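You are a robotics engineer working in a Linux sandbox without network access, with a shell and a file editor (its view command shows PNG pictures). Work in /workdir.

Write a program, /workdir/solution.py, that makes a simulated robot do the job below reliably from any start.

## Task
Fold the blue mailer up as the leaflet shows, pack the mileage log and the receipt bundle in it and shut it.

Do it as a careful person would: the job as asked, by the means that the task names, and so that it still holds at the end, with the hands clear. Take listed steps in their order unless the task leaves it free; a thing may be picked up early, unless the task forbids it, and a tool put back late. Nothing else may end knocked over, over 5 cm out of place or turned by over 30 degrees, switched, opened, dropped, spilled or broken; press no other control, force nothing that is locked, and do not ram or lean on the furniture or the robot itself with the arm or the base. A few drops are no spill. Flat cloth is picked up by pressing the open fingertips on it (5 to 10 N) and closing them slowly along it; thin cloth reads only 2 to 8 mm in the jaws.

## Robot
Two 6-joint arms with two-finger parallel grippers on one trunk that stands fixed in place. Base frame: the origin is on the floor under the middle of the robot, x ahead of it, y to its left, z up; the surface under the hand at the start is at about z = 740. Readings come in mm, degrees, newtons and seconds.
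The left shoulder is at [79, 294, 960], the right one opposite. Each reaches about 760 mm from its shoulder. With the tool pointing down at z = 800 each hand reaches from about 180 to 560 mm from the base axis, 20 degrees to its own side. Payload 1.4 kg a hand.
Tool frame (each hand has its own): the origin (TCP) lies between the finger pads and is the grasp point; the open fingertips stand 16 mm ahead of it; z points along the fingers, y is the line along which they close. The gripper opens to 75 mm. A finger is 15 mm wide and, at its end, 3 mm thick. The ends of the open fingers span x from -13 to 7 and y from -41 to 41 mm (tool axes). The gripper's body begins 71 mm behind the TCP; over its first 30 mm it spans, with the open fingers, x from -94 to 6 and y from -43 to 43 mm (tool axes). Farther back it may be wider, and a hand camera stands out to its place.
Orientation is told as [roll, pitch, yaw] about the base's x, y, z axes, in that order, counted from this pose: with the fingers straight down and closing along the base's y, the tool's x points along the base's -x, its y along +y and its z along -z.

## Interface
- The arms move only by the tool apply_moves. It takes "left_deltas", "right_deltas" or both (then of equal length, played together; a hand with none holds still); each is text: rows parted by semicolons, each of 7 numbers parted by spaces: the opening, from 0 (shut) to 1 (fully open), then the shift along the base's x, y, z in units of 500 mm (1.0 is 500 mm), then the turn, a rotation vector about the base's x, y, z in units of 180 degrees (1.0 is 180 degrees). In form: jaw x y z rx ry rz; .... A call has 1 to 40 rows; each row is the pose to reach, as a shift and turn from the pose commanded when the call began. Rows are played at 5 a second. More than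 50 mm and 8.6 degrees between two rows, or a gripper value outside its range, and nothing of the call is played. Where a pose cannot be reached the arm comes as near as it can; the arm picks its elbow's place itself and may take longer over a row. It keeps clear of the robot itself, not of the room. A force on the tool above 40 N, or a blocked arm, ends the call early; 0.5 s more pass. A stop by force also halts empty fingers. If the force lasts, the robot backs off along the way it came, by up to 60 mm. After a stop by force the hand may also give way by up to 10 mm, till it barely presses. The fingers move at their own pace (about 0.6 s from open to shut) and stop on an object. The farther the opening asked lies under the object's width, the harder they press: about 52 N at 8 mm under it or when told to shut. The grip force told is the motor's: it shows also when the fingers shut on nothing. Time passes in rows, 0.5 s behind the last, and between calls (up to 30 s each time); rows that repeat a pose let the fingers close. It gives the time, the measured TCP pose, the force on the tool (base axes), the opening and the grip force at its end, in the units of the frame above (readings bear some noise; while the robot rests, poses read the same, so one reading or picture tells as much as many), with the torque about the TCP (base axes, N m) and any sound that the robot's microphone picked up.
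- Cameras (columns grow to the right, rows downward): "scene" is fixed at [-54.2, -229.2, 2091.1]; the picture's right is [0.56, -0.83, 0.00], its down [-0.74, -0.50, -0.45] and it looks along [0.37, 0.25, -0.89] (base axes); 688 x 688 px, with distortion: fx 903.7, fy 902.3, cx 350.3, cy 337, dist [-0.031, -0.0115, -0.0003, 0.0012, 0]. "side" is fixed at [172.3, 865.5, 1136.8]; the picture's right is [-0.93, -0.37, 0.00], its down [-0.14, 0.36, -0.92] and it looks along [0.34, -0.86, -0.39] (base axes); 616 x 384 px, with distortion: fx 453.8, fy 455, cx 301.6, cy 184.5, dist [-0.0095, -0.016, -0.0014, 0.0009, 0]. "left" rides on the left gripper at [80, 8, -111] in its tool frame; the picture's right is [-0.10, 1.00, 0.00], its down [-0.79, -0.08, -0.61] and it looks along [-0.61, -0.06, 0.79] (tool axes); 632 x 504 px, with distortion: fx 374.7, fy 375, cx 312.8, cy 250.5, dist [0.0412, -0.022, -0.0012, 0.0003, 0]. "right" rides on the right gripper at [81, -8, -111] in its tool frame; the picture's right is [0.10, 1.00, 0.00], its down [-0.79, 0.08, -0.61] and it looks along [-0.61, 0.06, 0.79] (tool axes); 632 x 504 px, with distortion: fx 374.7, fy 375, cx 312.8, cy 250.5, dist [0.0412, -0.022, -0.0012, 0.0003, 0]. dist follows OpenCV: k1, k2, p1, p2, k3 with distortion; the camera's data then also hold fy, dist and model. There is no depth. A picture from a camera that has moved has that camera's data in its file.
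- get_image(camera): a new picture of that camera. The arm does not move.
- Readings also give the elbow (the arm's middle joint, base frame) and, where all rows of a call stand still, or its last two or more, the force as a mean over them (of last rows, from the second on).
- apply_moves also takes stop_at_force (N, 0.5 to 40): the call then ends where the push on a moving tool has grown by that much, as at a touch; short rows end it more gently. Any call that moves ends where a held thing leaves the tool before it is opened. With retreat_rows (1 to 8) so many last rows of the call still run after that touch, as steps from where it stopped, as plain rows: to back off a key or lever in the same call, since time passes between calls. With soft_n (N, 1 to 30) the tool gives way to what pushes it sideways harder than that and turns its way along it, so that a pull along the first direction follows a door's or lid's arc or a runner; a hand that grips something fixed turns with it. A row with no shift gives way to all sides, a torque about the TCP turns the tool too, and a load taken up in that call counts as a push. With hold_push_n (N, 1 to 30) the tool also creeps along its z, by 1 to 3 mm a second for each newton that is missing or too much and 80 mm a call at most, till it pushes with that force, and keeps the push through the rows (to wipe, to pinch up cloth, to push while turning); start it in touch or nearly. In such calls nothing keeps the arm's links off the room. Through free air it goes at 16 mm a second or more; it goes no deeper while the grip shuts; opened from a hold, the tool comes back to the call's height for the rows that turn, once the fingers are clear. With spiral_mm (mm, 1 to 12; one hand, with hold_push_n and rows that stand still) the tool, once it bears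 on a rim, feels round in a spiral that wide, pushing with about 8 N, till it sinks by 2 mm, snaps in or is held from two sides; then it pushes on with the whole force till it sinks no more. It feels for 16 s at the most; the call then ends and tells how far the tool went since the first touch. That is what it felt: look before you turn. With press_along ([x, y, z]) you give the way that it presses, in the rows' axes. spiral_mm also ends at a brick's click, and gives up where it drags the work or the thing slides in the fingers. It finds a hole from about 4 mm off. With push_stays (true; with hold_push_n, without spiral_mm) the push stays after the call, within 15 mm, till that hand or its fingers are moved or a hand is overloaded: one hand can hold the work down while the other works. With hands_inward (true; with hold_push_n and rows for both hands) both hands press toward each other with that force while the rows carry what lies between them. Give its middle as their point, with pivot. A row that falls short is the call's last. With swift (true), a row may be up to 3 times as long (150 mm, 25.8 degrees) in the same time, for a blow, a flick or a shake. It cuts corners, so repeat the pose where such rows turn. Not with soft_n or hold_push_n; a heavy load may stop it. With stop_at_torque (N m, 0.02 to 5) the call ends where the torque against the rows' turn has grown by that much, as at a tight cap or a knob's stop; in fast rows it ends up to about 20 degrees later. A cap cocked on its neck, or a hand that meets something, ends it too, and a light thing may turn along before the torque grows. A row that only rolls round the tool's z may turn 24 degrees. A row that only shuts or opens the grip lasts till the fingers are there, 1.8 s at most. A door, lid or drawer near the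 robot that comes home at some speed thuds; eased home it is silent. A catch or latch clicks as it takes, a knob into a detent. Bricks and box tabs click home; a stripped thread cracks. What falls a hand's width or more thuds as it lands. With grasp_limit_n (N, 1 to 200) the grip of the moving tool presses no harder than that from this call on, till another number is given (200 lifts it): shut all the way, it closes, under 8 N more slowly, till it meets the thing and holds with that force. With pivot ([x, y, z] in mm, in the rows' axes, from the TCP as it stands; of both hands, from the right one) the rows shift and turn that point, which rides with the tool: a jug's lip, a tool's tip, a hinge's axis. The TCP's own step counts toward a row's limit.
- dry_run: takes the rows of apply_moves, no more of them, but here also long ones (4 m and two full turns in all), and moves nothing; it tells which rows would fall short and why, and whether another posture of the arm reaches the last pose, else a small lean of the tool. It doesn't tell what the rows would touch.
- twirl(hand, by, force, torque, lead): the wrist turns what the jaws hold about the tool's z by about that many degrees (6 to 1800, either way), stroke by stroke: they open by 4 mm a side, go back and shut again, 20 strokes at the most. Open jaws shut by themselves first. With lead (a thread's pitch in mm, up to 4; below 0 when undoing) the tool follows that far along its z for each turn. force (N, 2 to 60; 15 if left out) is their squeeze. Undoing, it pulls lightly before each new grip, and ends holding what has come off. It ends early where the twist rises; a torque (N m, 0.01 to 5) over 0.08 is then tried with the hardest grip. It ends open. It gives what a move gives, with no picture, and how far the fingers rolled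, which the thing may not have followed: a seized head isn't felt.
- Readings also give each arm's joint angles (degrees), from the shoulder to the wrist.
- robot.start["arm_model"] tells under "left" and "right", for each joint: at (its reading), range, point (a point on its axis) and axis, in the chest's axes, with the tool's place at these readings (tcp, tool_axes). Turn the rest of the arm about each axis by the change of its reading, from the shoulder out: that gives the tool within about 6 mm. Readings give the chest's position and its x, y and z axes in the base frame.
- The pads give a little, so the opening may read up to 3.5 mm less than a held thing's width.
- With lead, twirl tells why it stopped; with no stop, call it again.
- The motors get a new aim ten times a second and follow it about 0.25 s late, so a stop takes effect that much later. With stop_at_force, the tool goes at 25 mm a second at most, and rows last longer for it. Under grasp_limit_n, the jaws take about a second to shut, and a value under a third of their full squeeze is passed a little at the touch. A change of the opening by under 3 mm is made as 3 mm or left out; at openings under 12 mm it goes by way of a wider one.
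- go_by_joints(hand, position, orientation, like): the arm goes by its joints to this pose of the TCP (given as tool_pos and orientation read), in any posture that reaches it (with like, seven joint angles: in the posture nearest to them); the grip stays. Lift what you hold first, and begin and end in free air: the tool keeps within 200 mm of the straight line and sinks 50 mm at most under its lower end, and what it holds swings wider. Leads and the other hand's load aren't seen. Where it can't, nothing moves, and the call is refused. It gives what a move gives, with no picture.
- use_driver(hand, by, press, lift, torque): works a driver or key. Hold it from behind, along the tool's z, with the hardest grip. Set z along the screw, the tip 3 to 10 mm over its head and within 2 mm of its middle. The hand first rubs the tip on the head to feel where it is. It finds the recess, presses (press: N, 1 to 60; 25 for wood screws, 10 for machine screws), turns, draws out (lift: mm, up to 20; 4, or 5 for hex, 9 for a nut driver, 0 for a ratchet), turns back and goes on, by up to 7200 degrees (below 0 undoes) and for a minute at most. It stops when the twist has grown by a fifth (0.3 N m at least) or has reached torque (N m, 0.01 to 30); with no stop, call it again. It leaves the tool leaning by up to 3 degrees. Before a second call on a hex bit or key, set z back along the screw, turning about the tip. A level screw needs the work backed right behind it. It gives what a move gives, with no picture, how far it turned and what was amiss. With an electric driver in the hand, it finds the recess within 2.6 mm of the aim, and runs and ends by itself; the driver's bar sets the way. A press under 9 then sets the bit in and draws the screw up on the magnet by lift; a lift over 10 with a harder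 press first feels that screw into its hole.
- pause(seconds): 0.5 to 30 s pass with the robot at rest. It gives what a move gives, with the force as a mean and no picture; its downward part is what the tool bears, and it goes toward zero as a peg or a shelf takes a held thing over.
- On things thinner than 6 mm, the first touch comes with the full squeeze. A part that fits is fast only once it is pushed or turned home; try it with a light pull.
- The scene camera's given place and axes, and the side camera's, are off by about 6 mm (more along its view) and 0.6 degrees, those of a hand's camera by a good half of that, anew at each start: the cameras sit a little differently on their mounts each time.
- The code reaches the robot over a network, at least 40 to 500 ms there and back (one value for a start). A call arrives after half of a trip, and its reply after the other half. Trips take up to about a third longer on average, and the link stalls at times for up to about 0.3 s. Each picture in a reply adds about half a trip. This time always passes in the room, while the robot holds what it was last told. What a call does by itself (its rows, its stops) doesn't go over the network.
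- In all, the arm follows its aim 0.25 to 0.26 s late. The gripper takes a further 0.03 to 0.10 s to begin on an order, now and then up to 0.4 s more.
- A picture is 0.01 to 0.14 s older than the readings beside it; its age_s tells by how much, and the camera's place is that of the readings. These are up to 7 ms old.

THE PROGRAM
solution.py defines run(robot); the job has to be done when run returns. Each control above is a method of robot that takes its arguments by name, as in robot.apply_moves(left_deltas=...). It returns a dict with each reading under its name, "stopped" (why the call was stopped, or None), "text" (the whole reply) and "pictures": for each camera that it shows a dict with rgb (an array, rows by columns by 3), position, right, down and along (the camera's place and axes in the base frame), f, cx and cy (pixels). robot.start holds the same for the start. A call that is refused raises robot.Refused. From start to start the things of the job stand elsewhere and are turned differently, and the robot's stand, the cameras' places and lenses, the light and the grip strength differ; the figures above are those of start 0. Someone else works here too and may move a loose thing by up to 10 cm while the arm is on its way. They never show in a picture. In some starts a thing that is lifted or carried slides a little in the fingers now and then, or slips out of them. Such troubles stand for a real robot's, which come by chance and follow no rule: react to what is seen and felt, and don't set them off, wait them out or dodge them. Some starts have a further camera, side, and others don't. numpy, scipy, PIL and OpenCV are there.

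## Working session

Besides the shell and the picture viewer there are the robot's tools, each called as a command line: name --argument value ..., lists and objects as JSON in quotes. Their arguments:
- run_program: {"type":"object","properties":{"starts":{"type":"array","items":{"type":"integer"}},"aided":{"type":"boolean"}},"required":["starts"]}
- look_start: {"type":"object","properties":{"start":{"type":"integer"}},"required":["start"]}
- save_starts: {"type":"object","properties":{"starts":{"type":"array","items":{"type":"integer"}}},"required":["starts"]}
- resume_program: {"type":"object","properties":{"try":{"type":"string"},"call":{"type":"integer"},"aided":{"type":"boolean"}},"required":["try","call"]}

Start 0 reads:
t: 0.0
left_tool_pos: [346.9, 192.4, 952.5]
left_orientation: [0.3, -0.4, 0.1]
left_ft_force: [-0.2, 0.1, -0.5]
left_torque: [0.03, -0.02, 0.0]
left_width: 75.0
left_gripper_force: 0.1
left_joint angles: [18.2, 16.6, 0.0, 91.7, 71.4, 90.4, 18.3]
left_elbow: [150.1, 270.1, 1213.0]
right_tool_pos: [285.5, -431.1, 951.1]
right_orientation: [-0.9, 0.6, -0.1]
right_ft_force: [1.2, -0.2, -0.2]
right_torque: [0.0, 0.0, -0.01]
right_width: 75.0
right_gripper_force: 0.1
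right_joint angles: [-25.4, 6.5, 0.0, 104.4, 69.2, 91.0, -25.3]
right_elbow: [105.0, -320.9, 1221.9]
chest position: [-0.0, 0.1, 959.9]
chest axes: [[1.0, 0.0004, 0.0], [-0.0004, 1.0, 0.0], [0.0, 0.0, 1.0]]
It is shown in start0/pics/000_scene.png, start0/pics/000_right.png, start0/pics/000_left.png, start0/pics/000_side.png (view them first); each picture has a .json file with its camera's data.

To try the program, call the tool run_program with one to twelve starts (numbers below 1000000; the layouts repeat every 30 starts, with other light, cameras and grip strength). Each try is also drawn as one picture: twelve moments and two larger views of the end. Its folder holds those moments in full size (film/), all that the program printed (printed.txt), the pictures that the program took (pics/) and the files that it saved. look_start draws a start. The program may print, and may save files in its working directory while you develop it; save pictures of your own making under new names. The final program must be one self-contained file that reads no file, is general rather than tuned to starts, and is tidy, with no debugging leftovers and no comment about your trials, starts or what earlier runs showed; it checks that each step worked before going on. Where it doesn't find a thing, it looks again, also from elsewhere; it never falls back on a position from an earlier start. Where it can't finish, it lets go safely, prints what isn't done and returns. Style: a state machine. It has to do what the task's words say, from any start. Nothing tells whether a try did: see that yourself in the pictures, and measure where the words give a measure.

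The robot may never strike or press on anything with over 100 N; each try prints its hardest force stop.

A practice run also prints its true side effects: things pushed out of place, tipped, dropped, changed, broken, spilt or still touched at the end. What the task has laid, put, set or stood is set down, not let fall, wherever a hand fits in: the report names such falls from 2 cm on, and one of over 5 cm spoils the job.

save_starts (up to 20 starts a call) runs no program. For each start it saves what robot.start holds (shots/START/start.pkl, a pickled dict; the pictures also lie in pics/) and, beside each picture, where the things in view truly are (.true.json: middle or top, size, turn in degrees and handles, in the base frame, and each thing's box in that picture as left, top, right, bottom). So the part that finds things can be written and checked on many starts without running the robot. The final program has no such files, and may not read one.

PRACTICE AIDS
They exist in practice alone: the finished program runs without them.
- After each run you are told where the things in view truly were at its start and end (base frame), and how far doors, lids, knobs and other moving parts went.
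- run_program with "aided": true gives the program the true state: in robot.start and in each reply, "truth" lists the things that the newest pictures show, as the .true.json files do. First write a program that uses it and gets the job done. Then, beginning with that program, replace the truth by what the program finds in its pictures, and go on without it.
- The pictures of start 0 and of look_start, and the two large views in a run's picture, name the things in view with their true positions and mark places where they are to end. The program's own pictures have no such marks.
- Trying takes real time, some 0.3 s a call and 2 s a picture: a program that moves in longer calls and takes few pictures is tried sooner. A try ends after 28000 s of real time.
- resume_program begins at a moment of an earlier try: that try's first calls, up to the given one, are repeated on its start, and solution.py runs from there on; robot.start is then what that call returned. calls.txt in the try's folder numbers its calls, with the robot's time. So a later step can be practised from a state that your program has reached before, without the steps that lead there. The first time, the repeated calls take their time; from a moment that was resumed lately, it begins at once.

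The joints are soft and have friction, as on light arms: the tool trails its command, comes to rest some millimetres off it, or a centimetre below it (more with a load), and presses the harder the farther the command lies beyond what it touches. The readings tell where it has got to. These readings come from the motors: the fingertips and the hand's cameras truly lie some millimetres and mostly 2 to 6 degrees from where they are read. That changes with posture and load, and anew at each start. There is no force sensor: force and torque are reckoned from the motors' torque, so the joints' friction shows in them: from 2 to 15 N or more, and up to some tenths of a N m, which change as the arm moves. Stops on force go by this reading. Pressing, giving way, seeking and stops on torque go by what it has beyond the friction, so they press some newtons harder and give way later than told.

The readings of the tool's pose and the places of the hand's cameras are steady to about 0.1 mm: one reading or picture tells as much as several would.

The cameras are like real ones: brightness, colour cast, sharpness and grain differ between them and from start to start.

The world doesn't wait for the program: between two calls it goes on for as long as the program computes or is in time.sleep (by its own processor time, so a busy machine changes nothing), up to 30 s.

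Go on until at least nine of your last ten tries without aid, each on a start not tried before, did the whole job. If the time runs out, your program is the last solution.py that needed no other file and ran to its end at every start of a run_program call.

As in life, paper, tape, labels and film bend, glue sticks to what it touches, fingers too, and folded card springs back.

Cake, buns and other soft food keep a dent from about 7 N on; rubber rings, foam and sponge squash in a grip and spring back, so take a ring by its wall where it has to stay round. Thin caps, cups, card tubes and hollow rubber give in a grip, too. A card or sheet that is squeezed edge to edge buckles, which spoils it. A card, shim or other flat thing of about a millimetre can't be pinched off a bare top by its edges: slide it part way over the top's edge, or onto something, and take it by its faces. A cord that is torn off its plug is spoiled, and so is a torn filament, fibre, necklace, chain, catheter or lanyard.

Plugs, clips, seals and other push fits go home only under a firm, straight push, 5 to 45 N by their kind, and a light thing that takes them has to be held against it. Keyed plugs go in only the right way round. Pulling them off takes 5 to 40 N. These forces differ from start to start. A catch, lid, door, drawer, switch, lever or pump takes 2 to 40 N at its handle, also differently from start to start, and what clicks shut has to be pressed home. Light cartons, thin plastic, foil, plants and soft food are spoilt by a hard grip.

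```bash
cd /workdir; ls -laR . | head -50; cat start0/pics/*.json; nproc; free -g; python3 -V; pip list 2>/dev/null
```

```text
.:
total 16
drwxr-xr-x  4 agent agent 4096 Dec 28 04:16 .
drwxr-xr-x 22 root  root  4096 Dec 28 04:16 ..
drwxr-xr-x  2 agent agent 4096 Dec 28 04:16 pics
drwxr-xr-x  3 agent agent 4096 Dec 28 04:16 start0

./pics:
total 8
drwxr-xr-x 2 agent agent 4096 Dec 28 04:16 .
drwxr-xr-x 4 agent agent 4096 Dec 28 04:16 ..

./start0:
total 12
drwxr-xr-x 3 agent agent 4096 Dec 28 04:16 .
drwxr-xr-x 4 agent agent 4096 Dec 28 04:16 ..
drwxr-xr-x 2 agent agent 4096 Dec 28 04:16 pics

./start0/pics:
total 1808
drwxr-xr-x 2 agent agent   4096 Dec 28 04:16 .
drwxr-xr-x 3 agent agent   4096 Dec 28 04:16 ..
-rw-r--r-- 1 agent agent    274 Jan  1  1970 000_left.json
-rw-r--r-- 1 agent agent 389551 Jan  1  1970 000_left.png
-rw-r--r-- 1 agent agent    275 Jan  1  1970 000_right.json
-rw-r--r-- 1 agent agent 344747 Jan  1  1970 000_right.png
-rw-r--r-- 1 agent agent    275 Jan  1  1970 000_scene.json
-rw-r--r-- 1 agent agent 717938 Jan  1  1970 000_scene.png
-rw-r--r-- 1 agent agent    275 Jan  1  1970 000_side.json
-rw-r--r-- 1 agent agent 363206 Jan  1  1970 000_side.png
{"position": [264.7, 200.4, 1063.6], "right": [0.0967, 0.9953, 0.0042], "down": [0.782, -0.0787, 0.6184], "along": [0.6157, -0.0565, -0.7859], "f": 374.7, "cx": 312.8, "cy": 250.5, "fy": 375.0, "dist": [0.0412, -0.022, -0.0012, 0.0003, 0], "model": "radial", "age_s": 0.042}{"position": [206.3, -437.2, 1061.6], "right": [-0.0948, 0.9954, -0.0155], "down": [0.7923, 0.0848, 0.6042], "along": [0.6027, 0.045, -0.7967], "f": 374.7, "cx": 312.8, "cy": 250.5, "fy": 375.0, "dist": [0.0412, -0.022, -0.0012, 0.0003, 0], "model": "radial", "age_s": 0.028}{"position": [-54.2, -229.2, 2091.1], "right": [0.5574, -0.8302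, 0.0], "down": [-0.7416, -0.4979, -0.4496], "along": [0.3733, 0.2506, -0.8932], "f": 903.7, "cx": 350.3, "cy": 337.0, "fy": 902.3, "dist": [-0.031, -0.0115, -0.0003, 0.0012, 0], "model": "radial", "age_s": 0.09}{"position": [172.3, 865.5, 1136.8], "right": [-0.9284, -0.3717, 0.0], "down": [-0.1432, 0.3576, -0.9228], "along": [0.343, -0.8567, -0.3852], "f": 453.8, "cx": 301.6, "cy": 184.5, "fy": 455.0, "dist": [-0.0095, -0.016, -0.0014, 0.0009, 0], "model": "radial", "age_s": 0.064}2
               total        used        free      shared  buff/cache   available
Mem:               3           0           3           0           0           3
Swap:              0           0           0
Python 3.13.15
```

View /workdir/start0/pics/000_scene.png

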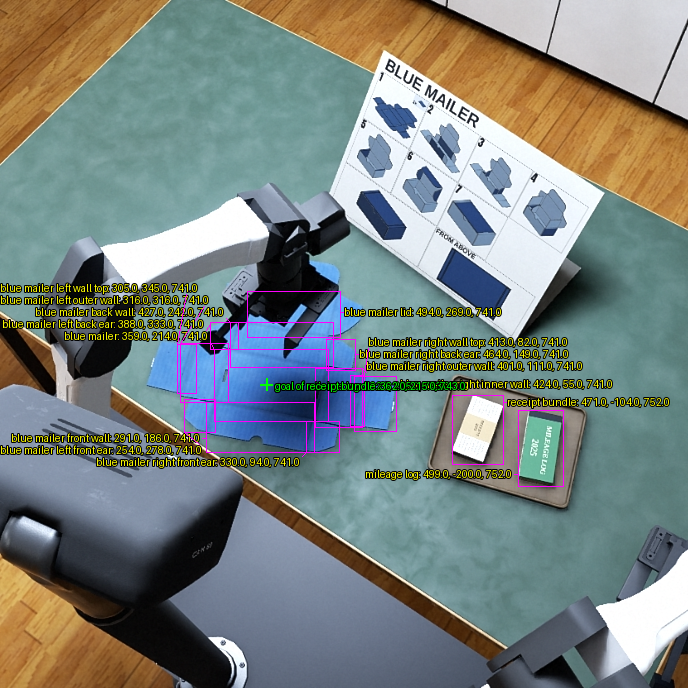

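View /workdir/start0/pics/000_right.png

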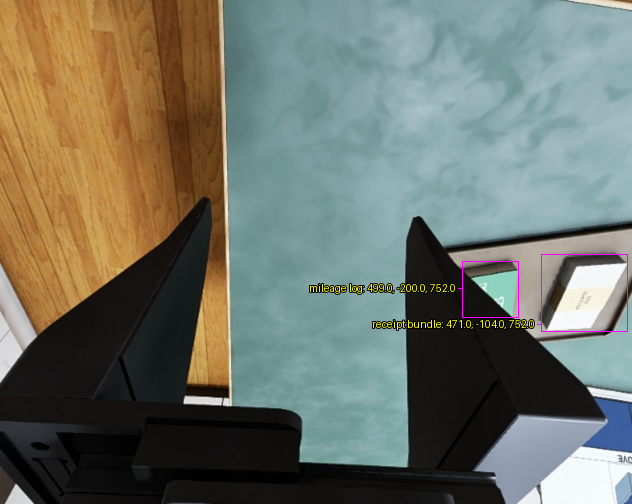

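View /workdir/start0/pics/000_left.png

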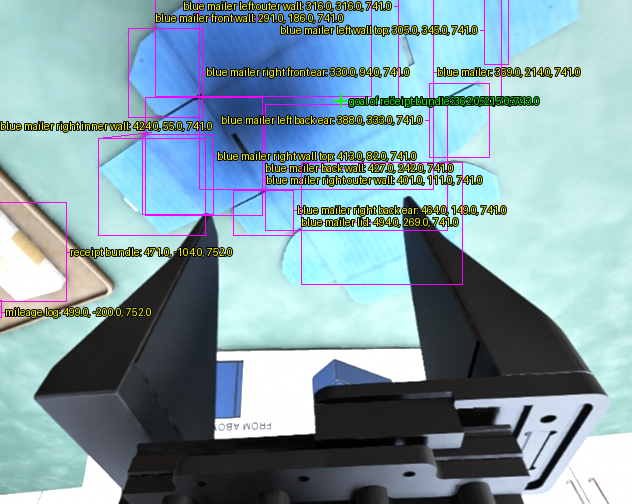

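View /workdir/start0/pics/000_side.png

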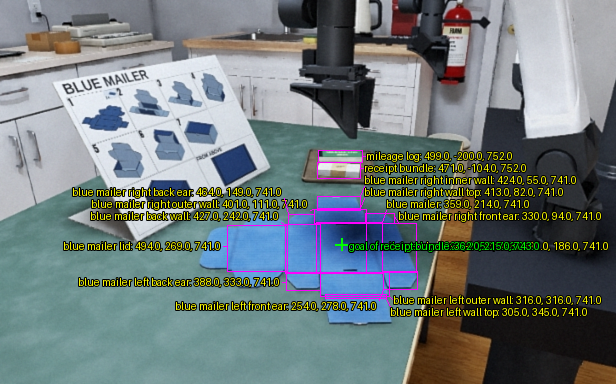

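save_starts --starts '[0,1,2,3,4,5,6,7,8,9,10,11,12,13,14,15,16,17,18,19]'

```text
shots/0: start.pkl, pics/000_scene.true.json, pics/000_right.true.json, pics/000_left.true.json, pics/000_side.true.json
shots/1: start.pkl, pics/000_scene.true.json, pics/000_right.true.json, pics/000_left.true.json, pics/000_side.true.json
shots/2: start.pkl, pics/000_scene.true.json, pics/000_right.true.json, pics/000_left.true.json, pics/000_side.true.json
shots/3: start.pkl, pics/000_scene.true.json, pics/000_right.true.json, pics/000_left.true.json, pics/000_side.true.json
shots/4: start.pkl, pics/000_scene.true.json, pics/000_right.true.json, pics/000_left.true.json, pics/000_side.true.json
shots/5: start.pkl, pics/000_scene.true.json, pics/000_right.true.json, pics/000_left.true.json, pics/000_side.true.json
shots/6: start.pkl, pics/000_scene.true.json, pics/000_right.true.json, pics/000_left.true.json, pics/000_side.true.json
shots/7: start.pkl, pics/000_scene.true.json, pics/000_right.true.json, pics/000_left.true.json, pics/000_side.true.json
shots/8: start.pkl, pics/000_scene.true.json, pics/000_right.true.json, pics/000_left.true.json, pics/000_side.true.json
shots/9: start.pkl, pics/000_scene.true.json, pics/000_right.true.json, pics/000_left.true.json, pics/000_side.true.json
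shots/10: start.pkl, pics/000_scene.true.json, pics/000_right.true.json, pics/000_left.true.json, pics/000_side.true.json
shots/11: start.pkl, pics/000_scene.true.json, pics/000_right.true.json, pics/000_left.true.json, pics/000_side.true.json
shots/12: start.pkl, pics/000_scene.true.json, pics/000_right.true.json, pics/000_left.true.json, pics/000_side.true.json
shots/13: start.pkl, pics/000_scene.true.json, pics/000_right.true.json, pics/000_left.true.json, pics/000_side.true.json
shots/14: start.pkl, pics/000_scene.true.json, pics/000_right.true.json, pics/000_left.true.json, pics/000_side.true.json
shots/15: start.pkl, pics/000_scene.true.json, pics/000_right.true.json, pics/000_left.true.json, pics/000_side.true.json
shots/16: start.pkl, pics/000_scene.true.json, pics/000_right.true.json, pics/000_left.true.json, pics/000_side.true.json
shots/17: start.pkl, pics/000_scene.true.json, pics/000_right.true.json, pics/000_left.true.json, pics/000_side.true.json
shots/18: start.pkl, pics/000_scene.true.json, pics/000_right.true.json, pics/000_left.true.json, pics/000_side.true.json
shots/19: start.pkl, pics/000_scene.true.json, pics/000_right.true.json, pics/000_left.true.json, pics/000_side.true.json
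```

save_starts --starts '[20,21,22,23,24,25,26,27,28,29]'

```text
shots/20: start.pkl, pics/000_scene.true.json, pics/000_right.true.json, pics/000_left.true.json, pics/000_side.true.json
shots/21: start.pkl, pics/000_scene.true.json, pics/000_right.true.json, pics/000_left.true.json, pics/000_side.true.json
shots/22: start.pkl, pics/000_scene.true.json, pics/000_right.true.json, pics/000_left.true.json, pics/000_side.true.json
shots/23: start.pkl, pics/000_scene.true.json, pics/000_right.true.json, pics/000_left.true.json, pics/000_side.true.json
shots/24: start.pkl, pics/000_scene.true.json, pics/000_right.true.json, pics/000_left.true.json, pics/000_side.true.json
shots/25: start.pkl, pics/000_scene.true.json, pics/000_right.true.json, pics/000_left.true.json, pics/000_side.true.json
shots/26: start.pkl, pics/000_scene.true.json, pics/000_right.true.json, pics/000_left.true.json, pics/000_side.true.json
shots/27: start.pkl, pics/000_scene.true.json, pics/000_right.true.json, pics/000_left.true.json, pics/000_side.true.json
shots/28: start.pkl, pics/000_scene.true.json, pics/000_right.true.json, pics/000_left.true.json, pics/000_side.true.json
shots/29: start.pkl, pics/000_scene.true.json, pics/000_right.true.json, pics/000_left.true.json, pics/000_side.true.json
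```

```bash
cd /workdir; ls -R shots/0 shots/1; cat shots/0/pics/000_scene.true.json; python3 -c "
import pickle,numpy as np
s=pickle.load(open('shots/0/start.pkl','rb'))
for k,v in s.items():
    if k=='pictures':
        for c,p in v.items(): print(c,{a:(b if a!='rgb' else b.shape) for a,b in p.items()})
    else: print(k,repr(v))
import scipy,cv2,PIL; print(np.__version__,scipy.__version__,cv2.__version__,PIL.__version__)
"; python3 -c "import matplotlib"; python3 -c "import mujoco"
```

```text
shots/0:
pics
start.pkl

shots/0/pics:
000_left.json
000_left.png
000_left.true.json
000_right.json
000_right.png
000_right.true.json
000_scene.json
000_scene.png
000_scene.true.json
000_side.json
000_side.png
000_side.true.json

shots/1:
pics
start.pkl

shots/1/pics:
000_left.json
000_left.png
000_left.true.json
000_right.json
000_right.png
000_right.true.json
000_scene.json
000_scene.png
000_scene.true.json
000_side.json
000_side.png
000_side.true.json
{"time_s": 0.0, "things": [{"name": "blue mailer", "centre": [359.0, 214.0, 741.0], "size": [166.0, 93.0, 3.0], "yaw": -68.0, "tilt": 0, "foot_top_z": [740.0, 743.0], "box": [214, 349, 328, 421]}, {"name": "mileage log", "centre": [499.0, -200.0, 752.0], "size": [112.0, 52.0, 16.0], "yaw": -160.0, "tilt": 0, "foot_top_z": [744.0, 760.0], "box": [518, 410, 563, 486]}, {"name": "blue mailer inside", "top": [362.0, 215.0, 743.0], "size": [122.0, 66.0], "yaw": -68.0}, {"name": "receipt bundle", "centre": [471.0, -104.0, 752.0], "size": [100.0, 50.0, 16.0], "yaw": -169.0, "tilt": 0, "foot_top_z": [744.0, 760.0], "box": [452, 395, 503, 464]}, {"name": "blue mailer front wall", "centre": [291.0, 186.0, 741.0], "moves": "turns", "axis": [-0.38, 0.92, 0.0], "pivot": [316.0, 196.0, 741.0], "now": 0.0, "shut_open": [90.0, 0.0], "box": [206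, 402, 314, 452]}, {"name": "blue mailer back wall", "centre": [427.0, 242.0, 741.0], "moves": "turns", "axis": [0.38, -0.92, 0.0], "pivot": [402.0, 231.0, 741.0], "now": -0.0, "shut_open": [90.0, 0.0], "box": [230, 322, 333, 367]}, {"name": "blue mailer right outer wall", "centre": [401.0, 111.0, 741.0], "moves": "turns", "axis": [-0.92, -0.38, 0.0], "pivot": [390.0, 137.0, 741.0], "now": -0.0, "shut_open": [90.0, 0.0], "box": [315, 368, 362, 427]}, {"name": "blue mailer right front ear", "centre": [330.0, 94.0, 741.0], "handles": [[339.0, 82.0, 741.0]], "moves": "turns", "axis": [-0.92, -0.38, 0.0], "pivot": [320.0, 111.0, 741.0], "now": -0.0, "shut_open": [90.0, 0.0], "box": [306, 421, 339, 452]}, {"name": "blue mailer left outer wall", "centre": [316.0, 316.0, 741.0], "moves": "turns", "axis": [0.92, 0.38, 0.0], "pivot": [327.0, 291.0, 741.0], "now": -0.0, "shut_open": [90.0, 0.0], "box": [180, 343, 228, 402]}, {"name": "blue mailer right back ear", "centre": [464.0, 149.0, 741.0], "handles": [[466.0, 134.0, 741.0]], "moves": "turns", "axis": [-0.92, -0.38, 0.0], "pivot": [458.0, 168.0, 741.0], "now": 0.0, "shut_open": [90.0, 0.0], "box": [326, 339, 355, 370]}, {"name": "blue mailer left front ear", "centre": [254.0, 278.0, 741.0], "handles": [[252.0, 293.0, 741.0]], "moves": "turns", "axis": [0.92, 0.38, 0.0], "pivot": [259.0, 259.0, 741.0], "now": -0.0, "shut_open": [90.0, 0.0], "box": [184, 399, 215, 432]}, {"name": "blue mailer right wall top", "centre": [413.0, 82.0, 741.0], "moves": "turns", "axis": [-0.92, -0.38, 0.0], "pivot": [411.0, 86.0, 741.0], "now": -0.0, "shut_open": [90.0, 0.0], "box": [350, 375, 364, 426]}, {"name": "blue mailer left back ear", "centre": [388.0, 333.0, 741.0], "handles": [[379.0, 346.0, 741.0]], "moves": "turns", "axis": [0.92, 0.38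, 0.0], "pivot": [397.0, 316.0, 741.0], "now": 0.0, "shut_open": [90.0, 0.0], "box": [210, 322, 238, 349]}, {"name": "blue mailer left wall top", "centre": [305.0, 345.0, 741.0], "moves": "turns", "axis": [0.92, 0.38, 0.0], "pivot": [306.0, 341.0, 741.0], "now": -0.0, "shut_open": [90.0, 0.0], "box": [177, 344, 196, 393]}, {"name": "blue mailer right inner wall", "centre": [424.0, 55.0, 741.0], "handles": [[431.0, 37.0, 741.0]], "moves": "turns", "axis": [-0.92, -0.38, 0.0], "pivot": [414.0, 79.0, 741.0], "now": -0.0, "shut_open": [90.0, 0.0], "box": [354, 376, 396, 431]}, {"name": "blue mailer lid", "centre": [494.0, 269.0, 741.0], "moves": "turns", "axis": [0.38, -0.92, 0.0], "pivot": [453.0, 252.0, 741.0], "now": -0.0, "shut_open": [90.0, 0.0], "box": [247, 291, 340, 337]}]}stopped None
text 't: 0.0\nleft_tool_pos: [346.9, 192.4, 952.5]\nleft_orientation: [0.3, -0.4, 0.1]\nleft_ft_force: [-0.2, 0.1, -0.5]\nleft_torque: [0.03, -0.02, 0.0]\nleft_width: 75.0\nleft_gripper_force: 0.1\nleft_joint angles: [18.2, 16.6, 0.0, 91.7, 71.4, 90.4, 18.3]\nleft_elbow: [150.1, 270.1, 1213.0]\nright_tool_pos: [285.5, -431.1, 951.1]\nright_orientation: [-0.9, 0.6, -0.1]\nright_ft_force: [1.2, -0.2, -0.2]\nright_torque: [0.0, 0.0, -0.01]\nright_width: 75.0\nright_gripper_force: 0.1\nright_joint angles: [-25.4, 6.5, 0.0, 104.4, 69.2, 91.0, -25.3]\nright_elbow: [105.0, -320.9, 1221.9]\nchest position: [-0.0, 0.1, 959.9]\nchest axes: [[1.0, 0.0004, 0.0], [-0.0004, 1.0, 0.0], [0.0, 0.0, 1.0]]'
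t 0.0
left_tool_pos [346.9, 192.4, 952.5]
left_orientation [0.3, -0.4, 0.1]
left_ft_force [-0.2, 0.1, -0.5]
left_torque [0.03, -0.02, 0.0]
left_width 75.0
left_gripper_force 0.1
left_joint angles [18.2, 16.6, 0.0, 91.7, 71.4, 90.4, 18.3]
left_elbow [150.1, 270.1, 1213.0]
right_tool_pos [285.5, -431.1, 951.1]
right_orientation [-0.9, 0.6, -0.1]
right_ft_force [1.2, -0.2, -0.2]
right_torque [0.0, 0.0, -0.01]
right_width 75.0
right_gripper_force 0.1
right_joint angles [-25.4, 6.5, 0.0, 104.4, 69.2, 91.0, -25.3]
right_elbow [105.0, -320.9, 1221.9]
chest position [-0.0, 0.1, 959.9]
chest axes [[1.0, 0.0004, 0.0], [-0.0004, 1.0, 0.0], [0.0, 0.0, 1.0]]
scene {'position': array([ -54.2, -229.2, 2091.1]), 'right': array([ 0.5574, -0.8302,  0.    ]), 'down': array([-0.7416, -0.4979, -0.4496]), 'along': array([ 0.3733,  0.2506, -0.8932]), 'f': 903.7, 'cx': 350.3, 'cy': 337.0, 'fy': 902.3, 'dist': array([-0.031 , -0.0115, -0.0003,  0.0012,  0.    ]), 'model': 'radial', 'age_s': 0.09, 'rgb': (688, 688, 3)}
right {'position': array([ 206.3, -437.2, 1061.6]), 'right': array([-0.0948,  0.9954, -0.0155]), 'down': array([0.7923, 0.0848, 0.6042]), 'along': array([ 0.6027,  0.045 , -0.7967]), 'f': 374.7, 'cx': 312.8, 'cy': 250.5, 'fy': 375.0, 'dist': array([ 0.0412, -0.022 , -0.0012,  0.0003,  0.    ]), 'model': 'radial', 'age_s': 0.028, 'rgb': (504, 632, 3)}
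left {'position': array([ 264.7,  200.4, 1063.6]), 'right': array([0.0967, 0.9953, 0.0042]), 'down': array([ 0.782 , -0.0787,  0.6184]), 'along': array([ 0.6157, -0.0565, -0.7859]), 'f': 374.7, 'cx': 312.8, 'cy': 250.5, 'fy': 375.0, 'dist': array([ 0.0412, -0.022 , -0.0012,  0.0003,  0.    ]), 'model': 'radial', 'age_s': 0.042, 'rgb': (504, 632, 3)}
side {'position': array([ 172.3,  865.5, 1136.8]), 'right': array([-0.9284, -0.3717,  0.    ]), 'down': array([-0.1432,  0.3576, -0.9228]), 'along': array([ 0.343 , -0.8567, -0.3852]), 'f': 453.8, 'cx': 301.6, 'cy': 184.5, 'fy': 455.0, 'dist': array([-0.0095, -0.016 , -0.0014,  0.0009,  0.    ]), 'model': 'radial', 'age_s': 0.064, 'rgb': (384, 616, 3)}
arm_model {'left': {'at': [18.2, 16.57, 0.0, 91.73, 71.41, 90.37, 18.27], 'range': [[-148.0, 173.0], [-88.0, 118.0], [0.0, 0.0], [2.0, 175.0], [-88.0, 88.0], [2.0, 178.0], [-118.0, 118.0]], 'point': [[60.0, 300.0, -40.9], [79.0, 293.7, 0.0], [79.0, 293.7, 0.0], [150.5, 270.2, 253.0], [389.4, 191.7, 233.1], [427.3, 179.3, 159.3], [390.0, 191.7, 123.8]], 'axis': [[0.0, 0.0, -1.0], [0.3123, 0.95, 0.0], [0.0, 0.0, 0.0], [0.3123, 0.95, 0.0], [0.3123, 0.95, 0.0], [0.95, -0.3123, 0.0052], [-0.0069, -0.0045, 1.0]], 'slides': [False, False, False, False, False, False, False], 'tcp': [346.9, 192.3, -7.5], 'tool_axes': [[-1.0, -0.0013, -0.0069], [-0.0014, 1.0, 0.0045], [0.0069, 0.0045, -1.0]]}, 'right': {'at': [-25.4, 6.48, 0.0, 104.42, 69.23, 91.05, -25.29], 'range': [[-148.0, 173.0], [-88.0, 118.0], [0.0, 0.0], [2.0, 175.0], [-88.0, 88.0], [2.0, 178.0], [-118.0, 118.0]], 'point': [[60.0, -300.0, -40.9], [78.1, -308.6, 0.0], [78.1, -308.6, 0.0], [105.0, -321.3, 262.3], [331.1, -428.7, 231.0], [366.6, -445.6, 156.9], [330.6, -429.2, 121.7]], 'axis': [[0.0, 0.0, 1.0], [0.4289, 0.9034, 0.0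], [0.0, 0.0, 0.0], [0.4289, 0.9034, 0.0], [0.4289, 0.9034, 0.0], [-0.9034, 0.4289, 0.0021], [-0.0098, -0.0156, -0.9998]], 'slides': [False, False, False, False, False, False, False], 'tcp': [285.3, -431.1, -8.9], 'tool_axes': [[-1.0, 0.0019, 0.0097], [0.0018, 0.9999, -0.0156], [-0.0098, -0.0156, -0.9998]]}}
2.3.5 1.16.1 4.12.0 12.3.0Traceback (most recent call last):
  File "<string>", line 1, in <module>
    import matplotlib
ModuleNotFoundError: No module named 'matplotlib'
```

```bash
cd /workdir; python3 -c "import mujoco; print(mujoco.__version__)"; python3 -c "
import importlib.metadata as m
print([ (d.metadata['Name'],d.version) for d in m.distributions()])"
python3 - <<'E'
import json,pickle,glob
for i in range(30):
    s=pickle.load(open(f'shots/{i}/start.pkl','rb'))
    T={}
    for f in glob.glob(f'shots/{i}/pics/*.true.json'):
        for t in json.load(open(f))['things']: T[t['name']]=t
    m=T['blue mailer']; 
    print(i,list(s['pictures']),'mailer',m['centre'],m['size'],m['yaw'],'inside',T.get('blue mailer inside',{}).get('size'))
    for n in T:
        if not n.startswith('blue mailer'): print('     ',n,T[n].get('centre'),T[n].get('size'),T[n].get('yaw'))
    print('     ',s['left_tool_pos'],s['right_tool_pos'],s['chest position'],s['pictures']['scene']['position'],s['pictures']['scene']['rgb'].shape, s['pictures']['scene']['f'])
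E
```

```text
3.10.0
[('opencv-python-headless', '4.12.0.88'), ('PyOpenGL', '3.1.10'), ('scipy', '1.16.1'), ('pillow', '12.3.0'), ('fsspec', '2024.12.0'), ('numpy', '2.3.5'), ('absl-py', '2.2.2'), ('glfw', '2.10.0'), ('mujoco', '3.10.0'), ('etils', '1.12.0'), ('typing_extensions', '4.15.0'), ('importlib_resources', '6.4.4'), ('zipp', '3.21.0')]
0 ['scene', 'right', 'left', 'side'] mailer [359.0, 214.0, 741.0] [166.0, 93.0, 3.0] -68.0 inside [122.0, 66.0]
      mileage log [499.0, -200.0, 752.0] [112.0, 52.0, 16.0] -160.0
      receipt bundle [471.0, -104.0, 752.0] [100.0, 50.0, 16.0] -169.0
      [346.9, 192.4, 952.5] [285.5, -431.1, 951.1] [-0.0, 0.1, 959.9] [ -54.2 -229.2 2091.1] (688, 688, 3) 903.7
1 ['scene', 'right', 'left', 'side'] mailer [264.0, 173.0, 741.0] [166.0, 93.0, 3.0] -101.0 inside [122.0, 66.0]
      mileage log [350.0, -213.0, 752.0] [112.0, 52.0, 16.0] -119.0
      receipt bundle [266.0, -159.0, 752.0] [100.0, 50.0, 16.0] -128.0
      records tray [308.0, -186.0, 745.0] [170.0, 220.0, 11.0] -123.0
      [280.5, 180.6, 1006.4] [318.4, -98.7, 977.1] [-0.1, -0.0, 959.9] [ 161.7 -211.5 1718.6] (688, 688, 3) 616.4
2 ['scene', 'right', 'left', 'side'] mailer [271.0, 93.0, 741.0] [166.0, 93.0, 3.0] -75.0 inside [122.0, 66.0]
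      mileage log [469.0, -384.0, 752.0] [112.0, 52.0, 16.0] -115.0
      receipt bundle [381.0, -336.0, 752.0] [100.0, 50.0, 16.0] -124.0
      [269.4, 53.7, 987.4] [317.0, -233.0, 1006.1] [0.1, 0.1, 960.1] [ 607.   291.8 2077.3] (688, 688, 3) 880.4
3 ['scene', 'right', 'left', 'side'] mailer [390.0, 187.0, 741.0] [166.0, 93.0, 3.0] -76.0 inside [122.0, 66.0]
      mileage log [455.0, -292.0, 752.0] [112.0, 52.0, 16.0] -152.0
      receipt bundle [415.0, -201.0, 752.0] [100.0, 50.0, 16.0] -161.0
      [341.0, 191.8, 953.2] [335.2, -515.8, 952.8] [-0.0, -0.2, 960.1] [  29.2  712.5 1880.4] (688, 688, 3) 903.7
4 ['scene', 'right', 'left', 'side'] mailer [269.0, 81.0, 741.0] [166.0, 93.0, 3.0] -62.0 inside [122.0, 66.0]
      mileage log [377.0, -315.0, 752.0] [112.0, 52.0, 16.0] 174.0
      receipt bundle [394.0, -216.0, 752.0] [100.0, 50.0, 16.0] 165.0
      records tray [385.0, -266.0, 745.0] [170.0, 220.0, 11.0] 170.0
      [362.2, 473.4, 952.2] [330.0, -216.4, 952.4] [-0.1, 0.0, 960.0] [ 109.1   11.7 1802.1] (688, 688, 3) 710.5
5 ['scene', 'right', 'left', 'side'] mailer [296.0, 148.0, 741.0] [166.0, 93.0, 3.0] -56.0 inside [122.0, 66.0]
      mileage log [379.0, -169.0, 752.0] [112.0, 52.0, 16.0] -4.0
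      receipt bundle [365.0, -268.0, 752.0] [100.0, 50.0, 16.0] -13.0
      [310.4, 121.4, 952.7] [305.6, -126.9, 995.7] [0.0, 0.3, 960.0] [ 1.3130e+02 -1.4000e+00  1.7426e+03] (688, 688, 3) 810.6
6 ['scene', 'right', 'left', 'side'] mailer [276.0, 177.0, 741.0] [166.0, 93.0, 3.0] -83.0 inside [122.0, 66.0]
      mileage log [407.0, -218.0, 752.0] [112.0, 52.0, 16.0] 10.0
      receipt bundle [417.0, -318.0, 752.0] [100.0, 50.0, 16.0] 1.0
      [307.9, 128.4, 952.5] [304.6, -135.9, 996.6] [0.2, 0.1, 960.0] [ 466.6  296.  2097.1] (688, 688, 3) 900.8
7 ['scene', 'right', 'left', 'side'] mailer [392.0, 230.0, 741.0] [166.0, 93.0, 3.0] -62.0 inside [122.0, 66.0]
      mileage log [460.0, -196.0, 752.0] [112.0, 52.0, 16.0] -175.0
      receipt bundle [458.0, -96.0, 752.0] [100.0, 50.0, 16.0] 176.0
      [294.4, 159.6, 993.6] [288.0, -425.2, 951.0] [0.1, -0.0, 960.0] [ 374.8  330.1 2156.9] (688, 688, 3) 813.6
8 ['scene', 'right', 'left', 'side'] mailer [240.0, 17.0, 741.0] [166.0, 93.0, 3.0] -102.0 inside [122.0, 66.0]
      mileage log [404.0, -377.0, 752.0] [112.0, 52.0, 16.0] -123.0
      receipt bundle [325.0, -316.0, 752.0] [100.0, 50.0, 16.0] -132.0
      [272.5, -21.4, 953.8] [213.5, -616.9, 952.7] [-0.1, -0.0, 960.0] [1310.  -722.3 1641.6] (688, 688, 3) 688.7
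9 ['scene', 'right', 'left', 'side'] mailer [334.0, 235.0, 741.0] [166.0, 93.0, 3.0] -114.0 inside [122.0, 66.0]
      mileage log [305.0, -260.0, 752.0] [112.0, 52.0, 16.0] -172.0
      receipt bundle [298.0, -160.0, 752.0] [100.0, 50.0, 16.0] 179.0
      [318.5, 236.5, 945.0] [286.5, -426.2, 980.2] [0.1, 0.0, 960.1] [ 397.4  109.5 2170.3] (688, 688, 3) 850.7
10 ['scene', 'right', 'left', 'side'] mailer [243.0, 183.0, 741.0] [166.0, 93.0, 3.0] -57.0 inside [122.0, 66.0]
      mileage log [364.0, -192.0, 752.0] [112.0, 52.0, 16.0] -113.0
      receipt bundle [274.0, -148.0, 752.0] [100.0, 50.0, 16.0] -122.0
      [351.5, 267.3, 952.0] [286.0, -430.0, 1009.5] [-0.0, -0.1, 960.1] [ 232.3 -173.1 1840.9] (688, 688, 3) 804.9
11 ['scene', 'right', 'left', 'side'] mailer [358.0, 183.0, 741.0] [166.0, 93.0, 3.0] -57.0 inside [122.0, 66.0]
      mileage log [468.0, -152.0, 752.0] [112.0, 52.0, 16.0] 28.0
      receipt bundle [508.0, -244.0, 752.0] [100.0, 50.0, 16.0] 19.0
      [304.7, 141.0, 1002.7] [275.2, -448.6, 1003.0] [0.1, 0.1, 960.0] [ 262.7  303.4 1770. ] (688, 688, 3) 649.2
12 ['scene', 'right', 'left', 'side'] mailer [392.0, 59.0, 741.0] [166.0, 93.0, 3.0] -96.0 inside [122.0, 66.0]
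      mileage log [505.0, -246.0, 752.0] [112.0, 52.0, 16.0] 102.0
      receipt bundle [605.0, -232.0, 752.0] [100.0, 50.0, 16.0] 93.0
      [312.5, 112.8, 953.0] [295.6, -560.8, 952.9] [-0.1, 0.0, 960.1] [ 815.9 -201.1 1839.9] (688, 688, 3) 723.3
13 ['scene', 'right', 'left', 'side'] mailer [295.0, 96.0, 741.0] [166.0, 93.0, 3.0] -113.0 inside [122.0, 66.0]
      mileage log [427.0, -276.0, 752.0] [112.0, 52.0, 16.0] 10.0
      receipt bundle [438.0, -375.0, 752.0] [100.0, 50.0, 16.0] 1.0
      [272.2, 33.3, 953.1] [328.5, -219.3, 1004.2] [0.0, -0.1, 960.0] [ 489.3  247.  1711.2] (688, 688, 3) 649.9
14 ['scene', 'right', 'left', 'side'] mailer [242.0, 129.0, 741.0] [166.0, 93.0, 3.0] -105.0 inside [122.0, 66.0]
      mileage log [301.0, -246.0, 752.0] [112.0, 52.0, 16.0] 58.0
      receipt bundle [381.0, -306.0, 752.0] [100.0, 50.0, 16.0] 49.0
      records tray [341.0, -276.0, 745.0] [170.0, 220.0, 11.0] 54.0
      [268.0, 49.7, 953.4] [329.2, -218.0, 995.6] [0.1, -0.0, 960.0] [  30.9  -48.7 1731.2] (688, 688, 3) 806.3
15 ['scene', 'right', 'left', 'side'] mailer [291.0, 132.0, 741.0] [166.0, 93.0, 3.0] -111.0 inside [122.0, 66.0]
      mileage log [395.0, -170.0, 752.0] [112.0, 52.0, 16.0] -111.0
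      receipt bundle [305.0, -128.0, 752.0] [100.0, 50.0, 16.0] -120.0
      records tray [350.0, -149.0, 745.0] [170.0, 220.0, 11.0] -115.0
      [370.4, 230.0, 952.7] [307.6, -131.7, 982.1] [-0.1, 0.0, 959.9] [ 117.2  -15.9 1708.1] (688, 688, 3) 741.7
16 ['scene', 'right', 'left', 'side'] mailer [379.0, -19.0, 741.0] [166.0, 93.0, 3.0] -63.0 inside [122.0, 66.0]
      mileage log [396.0, -375.0, 752.0] [112.0, 52.0, 16.0] 102.0
      receipt bundle [495.0, -360.0, 752.0] [100.0, 50.0, 16.0] 93.0
      [272.4, 7.9, 953.4] [229.4, -611.2, 952.9] [0.2, 0.0, 959.8] [ 606.4 -400.6 2182.1] (688, 688, 3) 893.9
17 ['scene', 'right', 'left', 'side'] mailer [277.0, 133.0, 741.0] [166.0, 93.0, 3.0] -118.0 inside [122.0, 66.0]
      mileage log [271.0, -155.0, 752.0] [112.0, 52.0, 16.0] 58.0
      receipt bundle [351.0, -214.0, 752.0] [100.0, 50.0, 16.0] 49.0
      records tray [311.0, -185.0, 745.0] [170.0, 220.0, 11.0] 54.0
      [315.2, 115.9, 990.7] [299.5, -148.9, 986.0] [0.1, -0.0, 960.0] [ 313.   305.5 1795.4] (688, 688, 3) 614.0
18 ['scene', 'right', 'left', 'side'] mailer [243.0, 121.0, 741.0] [166.0, 93.0, 3.0] -85.0 inside [122.0, 66.0]
      mileage log [384.0, -210.0, 752.0] [112.0, 52.0, 16.0] 105.0
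      receipt bundle [483.0, -191.0, 752.0] [100.0, 50.0, 16.0] 96.0
      [305.4, 139.0, 982.0] [323.4, -534.1, 953.5] [-0.0, 0.1, 960.2] [ 173.4 -275.8 1884. ] (688, 688, 3) 816.0
19 ['scene', 'right', 'left', 'side'] mailer [253.0, 153.0, 741.0] [166.0, 93.0, 3.0] -91.0 inside [122.0, 66.0]
      mileage log [266.0, -293.0, 752.0] [112.0, 52.0, 16.0] 123.0
      receipt bundle [353.0, -244.0, 752.0] [100.0, 50.0, 16.0] 114.0
      [263.7, 71.0, 997.9] [252.2, -474.8, 980.1] [-0.1, 0.0, 960.1] [  94.5  -93.8 1798.7] (688, 688, 3) 619.4
20 ['scene', 'right', 'left', 'side'] mailer [389.0, 226.0, 741.0] [166.0, 93.0, 3.0] -56.0 inside [122.0, 66.0]
      mileage log [447.0, -178.0, 752.0] [112.0, 52.0, 16.0] 111.0
      receipt bundle [543.0, -149.0, 752.0] [100.0, 50.0, 16.0] 102.0
      [319.2, 232.2, 1012.3] [286.4, -428.2, 1007.2] [0.1, 0.1, 960.1] [ 208.3 -286.9 1775.8] (688, 688, 3) 735.7
21 ['scene', 'right', 'left', 'side'] mailer [259.0, 240.0, 741.0] [166.0, 93.0, 3.0] -75.0 inside [122.0, 66.0]
      mileage log [419.0, -141.0, 752.0] [112.0, 52.0, 16.0] 174.0
      receipt bundle [437.0, -43.0, 752.0] [100.0, 50.0, 16.0] 165.0
      [275.9, 281.6, 1030.5] [301.2, -393.6, 949.6] [-0.1, 0.1, 960.1] [ 109.6   32.8 1815.3] (688, 688, 3) 561.5
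22 ['scene', 'right', 'left', 'side'] mailer [277.0, 63.0, 741.0] [166.0, 93.0, 3.0] -90.0 inside [122.0, 66.0]
      mileage log [375.0, -273.0, 752.0] [112.0, 52.0, 16.0] 90.0
      receipt bundle [475.0, -280.0, 752.0] [100.0, 50.0, 16.0] 81.0
      [321.1, 91.3, 953.0] [225.3, -505.1, 993.3] [0.3, 0.0, 959.9] [ 174.3 -243.3 1819.9] (688, 688, 3) 753.5
23 ['scene', 'right', 'left', 'side'] mailer [269.0, 270.0, 741.0] [166.0, 93.0, 3.0] -62.0 inside [122.0, 66.0]
      mileage log [300.0, -77.0, 752.0] [112.0, 52.0, 16.0] 20.0
      receipt bundle [327.0, -173.0, 752.0] [100.0, 50.0, 16.0] 11.0
      records tray [314.0, -125.0, 745.0] [170.0, 220.0, 11.0] 16.0
      [273.6, 286.8, 1027.7] [271.4, -26.0, 952.8] [0.0, 0.0, 960.0] [ 144.7  -36.  1749.4] (688, 688, 3) 716.8
24 ['scene', 'right', 'left', 'side'] mailer [250.0, 293.0, 741.0] [166.0, 93.0, 3.0] -90.0 inside [122.0, 66.0]
      mileage log [322.0, -94.0, 752.0] [112.0, 52.0, 16.0] 3.0
      receipt bundle [320.0, -194.0, 752.0] [100.0, 50.0, 16.0] -6.0
      records tray [321.0, -144.0, 745.0] [170.0, 220.0, 11.0] -1.0
      [288.3, 270.3, 998.0] [272.0, 1.4, 952.2] [-0.1, -0.0, 960.0] [ 198.8   23.9 1756.8] (688, 688, 3) 623.8
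25 ['scene', 'right', 'left', 'side'] mailer [244.0, 129.0, 741.0] [166.0, 93.0, 3.0] -89.0 inside [122.0, 66.0]
      mileage log [391.0, -274.0, 752.0] [112.0, 52.0, 16.0] 5.0
      receipt bundle [393.0, -374.0, 752.0] [100.0, 50.0, 16.0] -4.0
      [321.4, 96.9, 953.0] [290.3, -166.2, 1023.6] [0.2, 0.0, 960.0] [ 221.7 -337.8 1753.9] (688, 688, 3) 623.4
26 ['scene', 'right', 'left', 'side'] mailer [305.0, 40.0, 741.0] [166.0, 93.0, 3.0] -84.0 inside [122.0, 66.0]
      mileage log [389.0, -369.0, 752.0] [112.0, 52.0, 16.0] -180.0
      receipt bundle [396.0, -269.0, 752.0] [100.0, 50.0, 16.0] 171.0
      records tray [392.0, -319.0, 745.0] [170.0, 220.0, 11.0] 176.0
      [272.6, 26.2, 953.3] [343.4, -291.0, 952.4] [0.0, 0.1, 960.1] [ 454.3  150.  2076. ] (688, 688, 3) 871.1
27 ['scene', 'right', 'left', 'side'] mailer [377.0, 93.0, 741.0] [166.0, 93.0, 3.0] -98.0 inside [122.0, 66.0]
      mileage log [536.0, -284.0, 752.0] [112.0, 52.0, 16.0] -127.0
      receipt bundle [461.0, -219.0, 752.0] [100.0, 50.0, 16.0] -136.0
      [324.6, 79.2, 953.0] [343.6, -237.3, 1013.0] [0.1, -0.0, 960.0] [ 531.2  152.3 1794.8] (688, 688, 3) 628.5
28 ['scene', 'right', 'left', 'side'] mailer [359.0, 185.0, 741.0] [166.0, 93.0, 3.0] -76.0 inside [122.0, 66.0]
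      mileage log [508.0, -163.0, 752.0] [112.0, 52.0, 16.0] 8.0
      receipt bundle [514.0, -262.0, 752.0] [100.0, 50.0, 16.0] -1.0
      [358.3, 167.2, 952.5] [340.4, -509.2, 953.4] [0.0, -0.0, 960.0] [  37.8 -372.8 2120.7] (688, 688, 3) 903.7
29 ['scene', 'right', 'left', 'side'] mailer [325.0, 24.0, 741.0] [166.0, 93.0, 3.0] -96.0 inside [122.0, 66.0]
      mileage log [409.0, -327.0, 752.0] [112.0, 52.0, 16.0] -48.0
      receipt bundle [331.0, -390.0, 752.0] [100.0, 50.0, 16.0] -57.0
      records tray [370.0, -359.0, 745.0] [170.0, 220.0, 11.0] -52.0
      [270.0, 24.5, 957.8] [261.6, -295.5, 1011.9] [-0.0, -0.0, 959.9] [ 470.   151.8 1795.6] (688, 688, 3) 541.2
```

```bash
cd /workdir; python3 - <<'E'
import cv2,numpy as np
for k in range(0,30,6):
    ims=[cv2.resize(cv2.imread(f'shots/{i}/pics/000_scene.png'),(660,660)) for i in range(k,k+6)]
    cv2.imwrite(f'pics/sheet{k}.png',np.vstack([np.hstack(ims[:3]),np.hstack(ims[3:])]))
im=cv2.imread('shots/0/pics/000_scene.png')
cv2.imwrite('pics/leaf.png',cv2.resize(im[40:340,320:620],None,fx=4,fy=4,interpolation=cv2.INTER_CUBIC))
E
```

```text
(no output)
```

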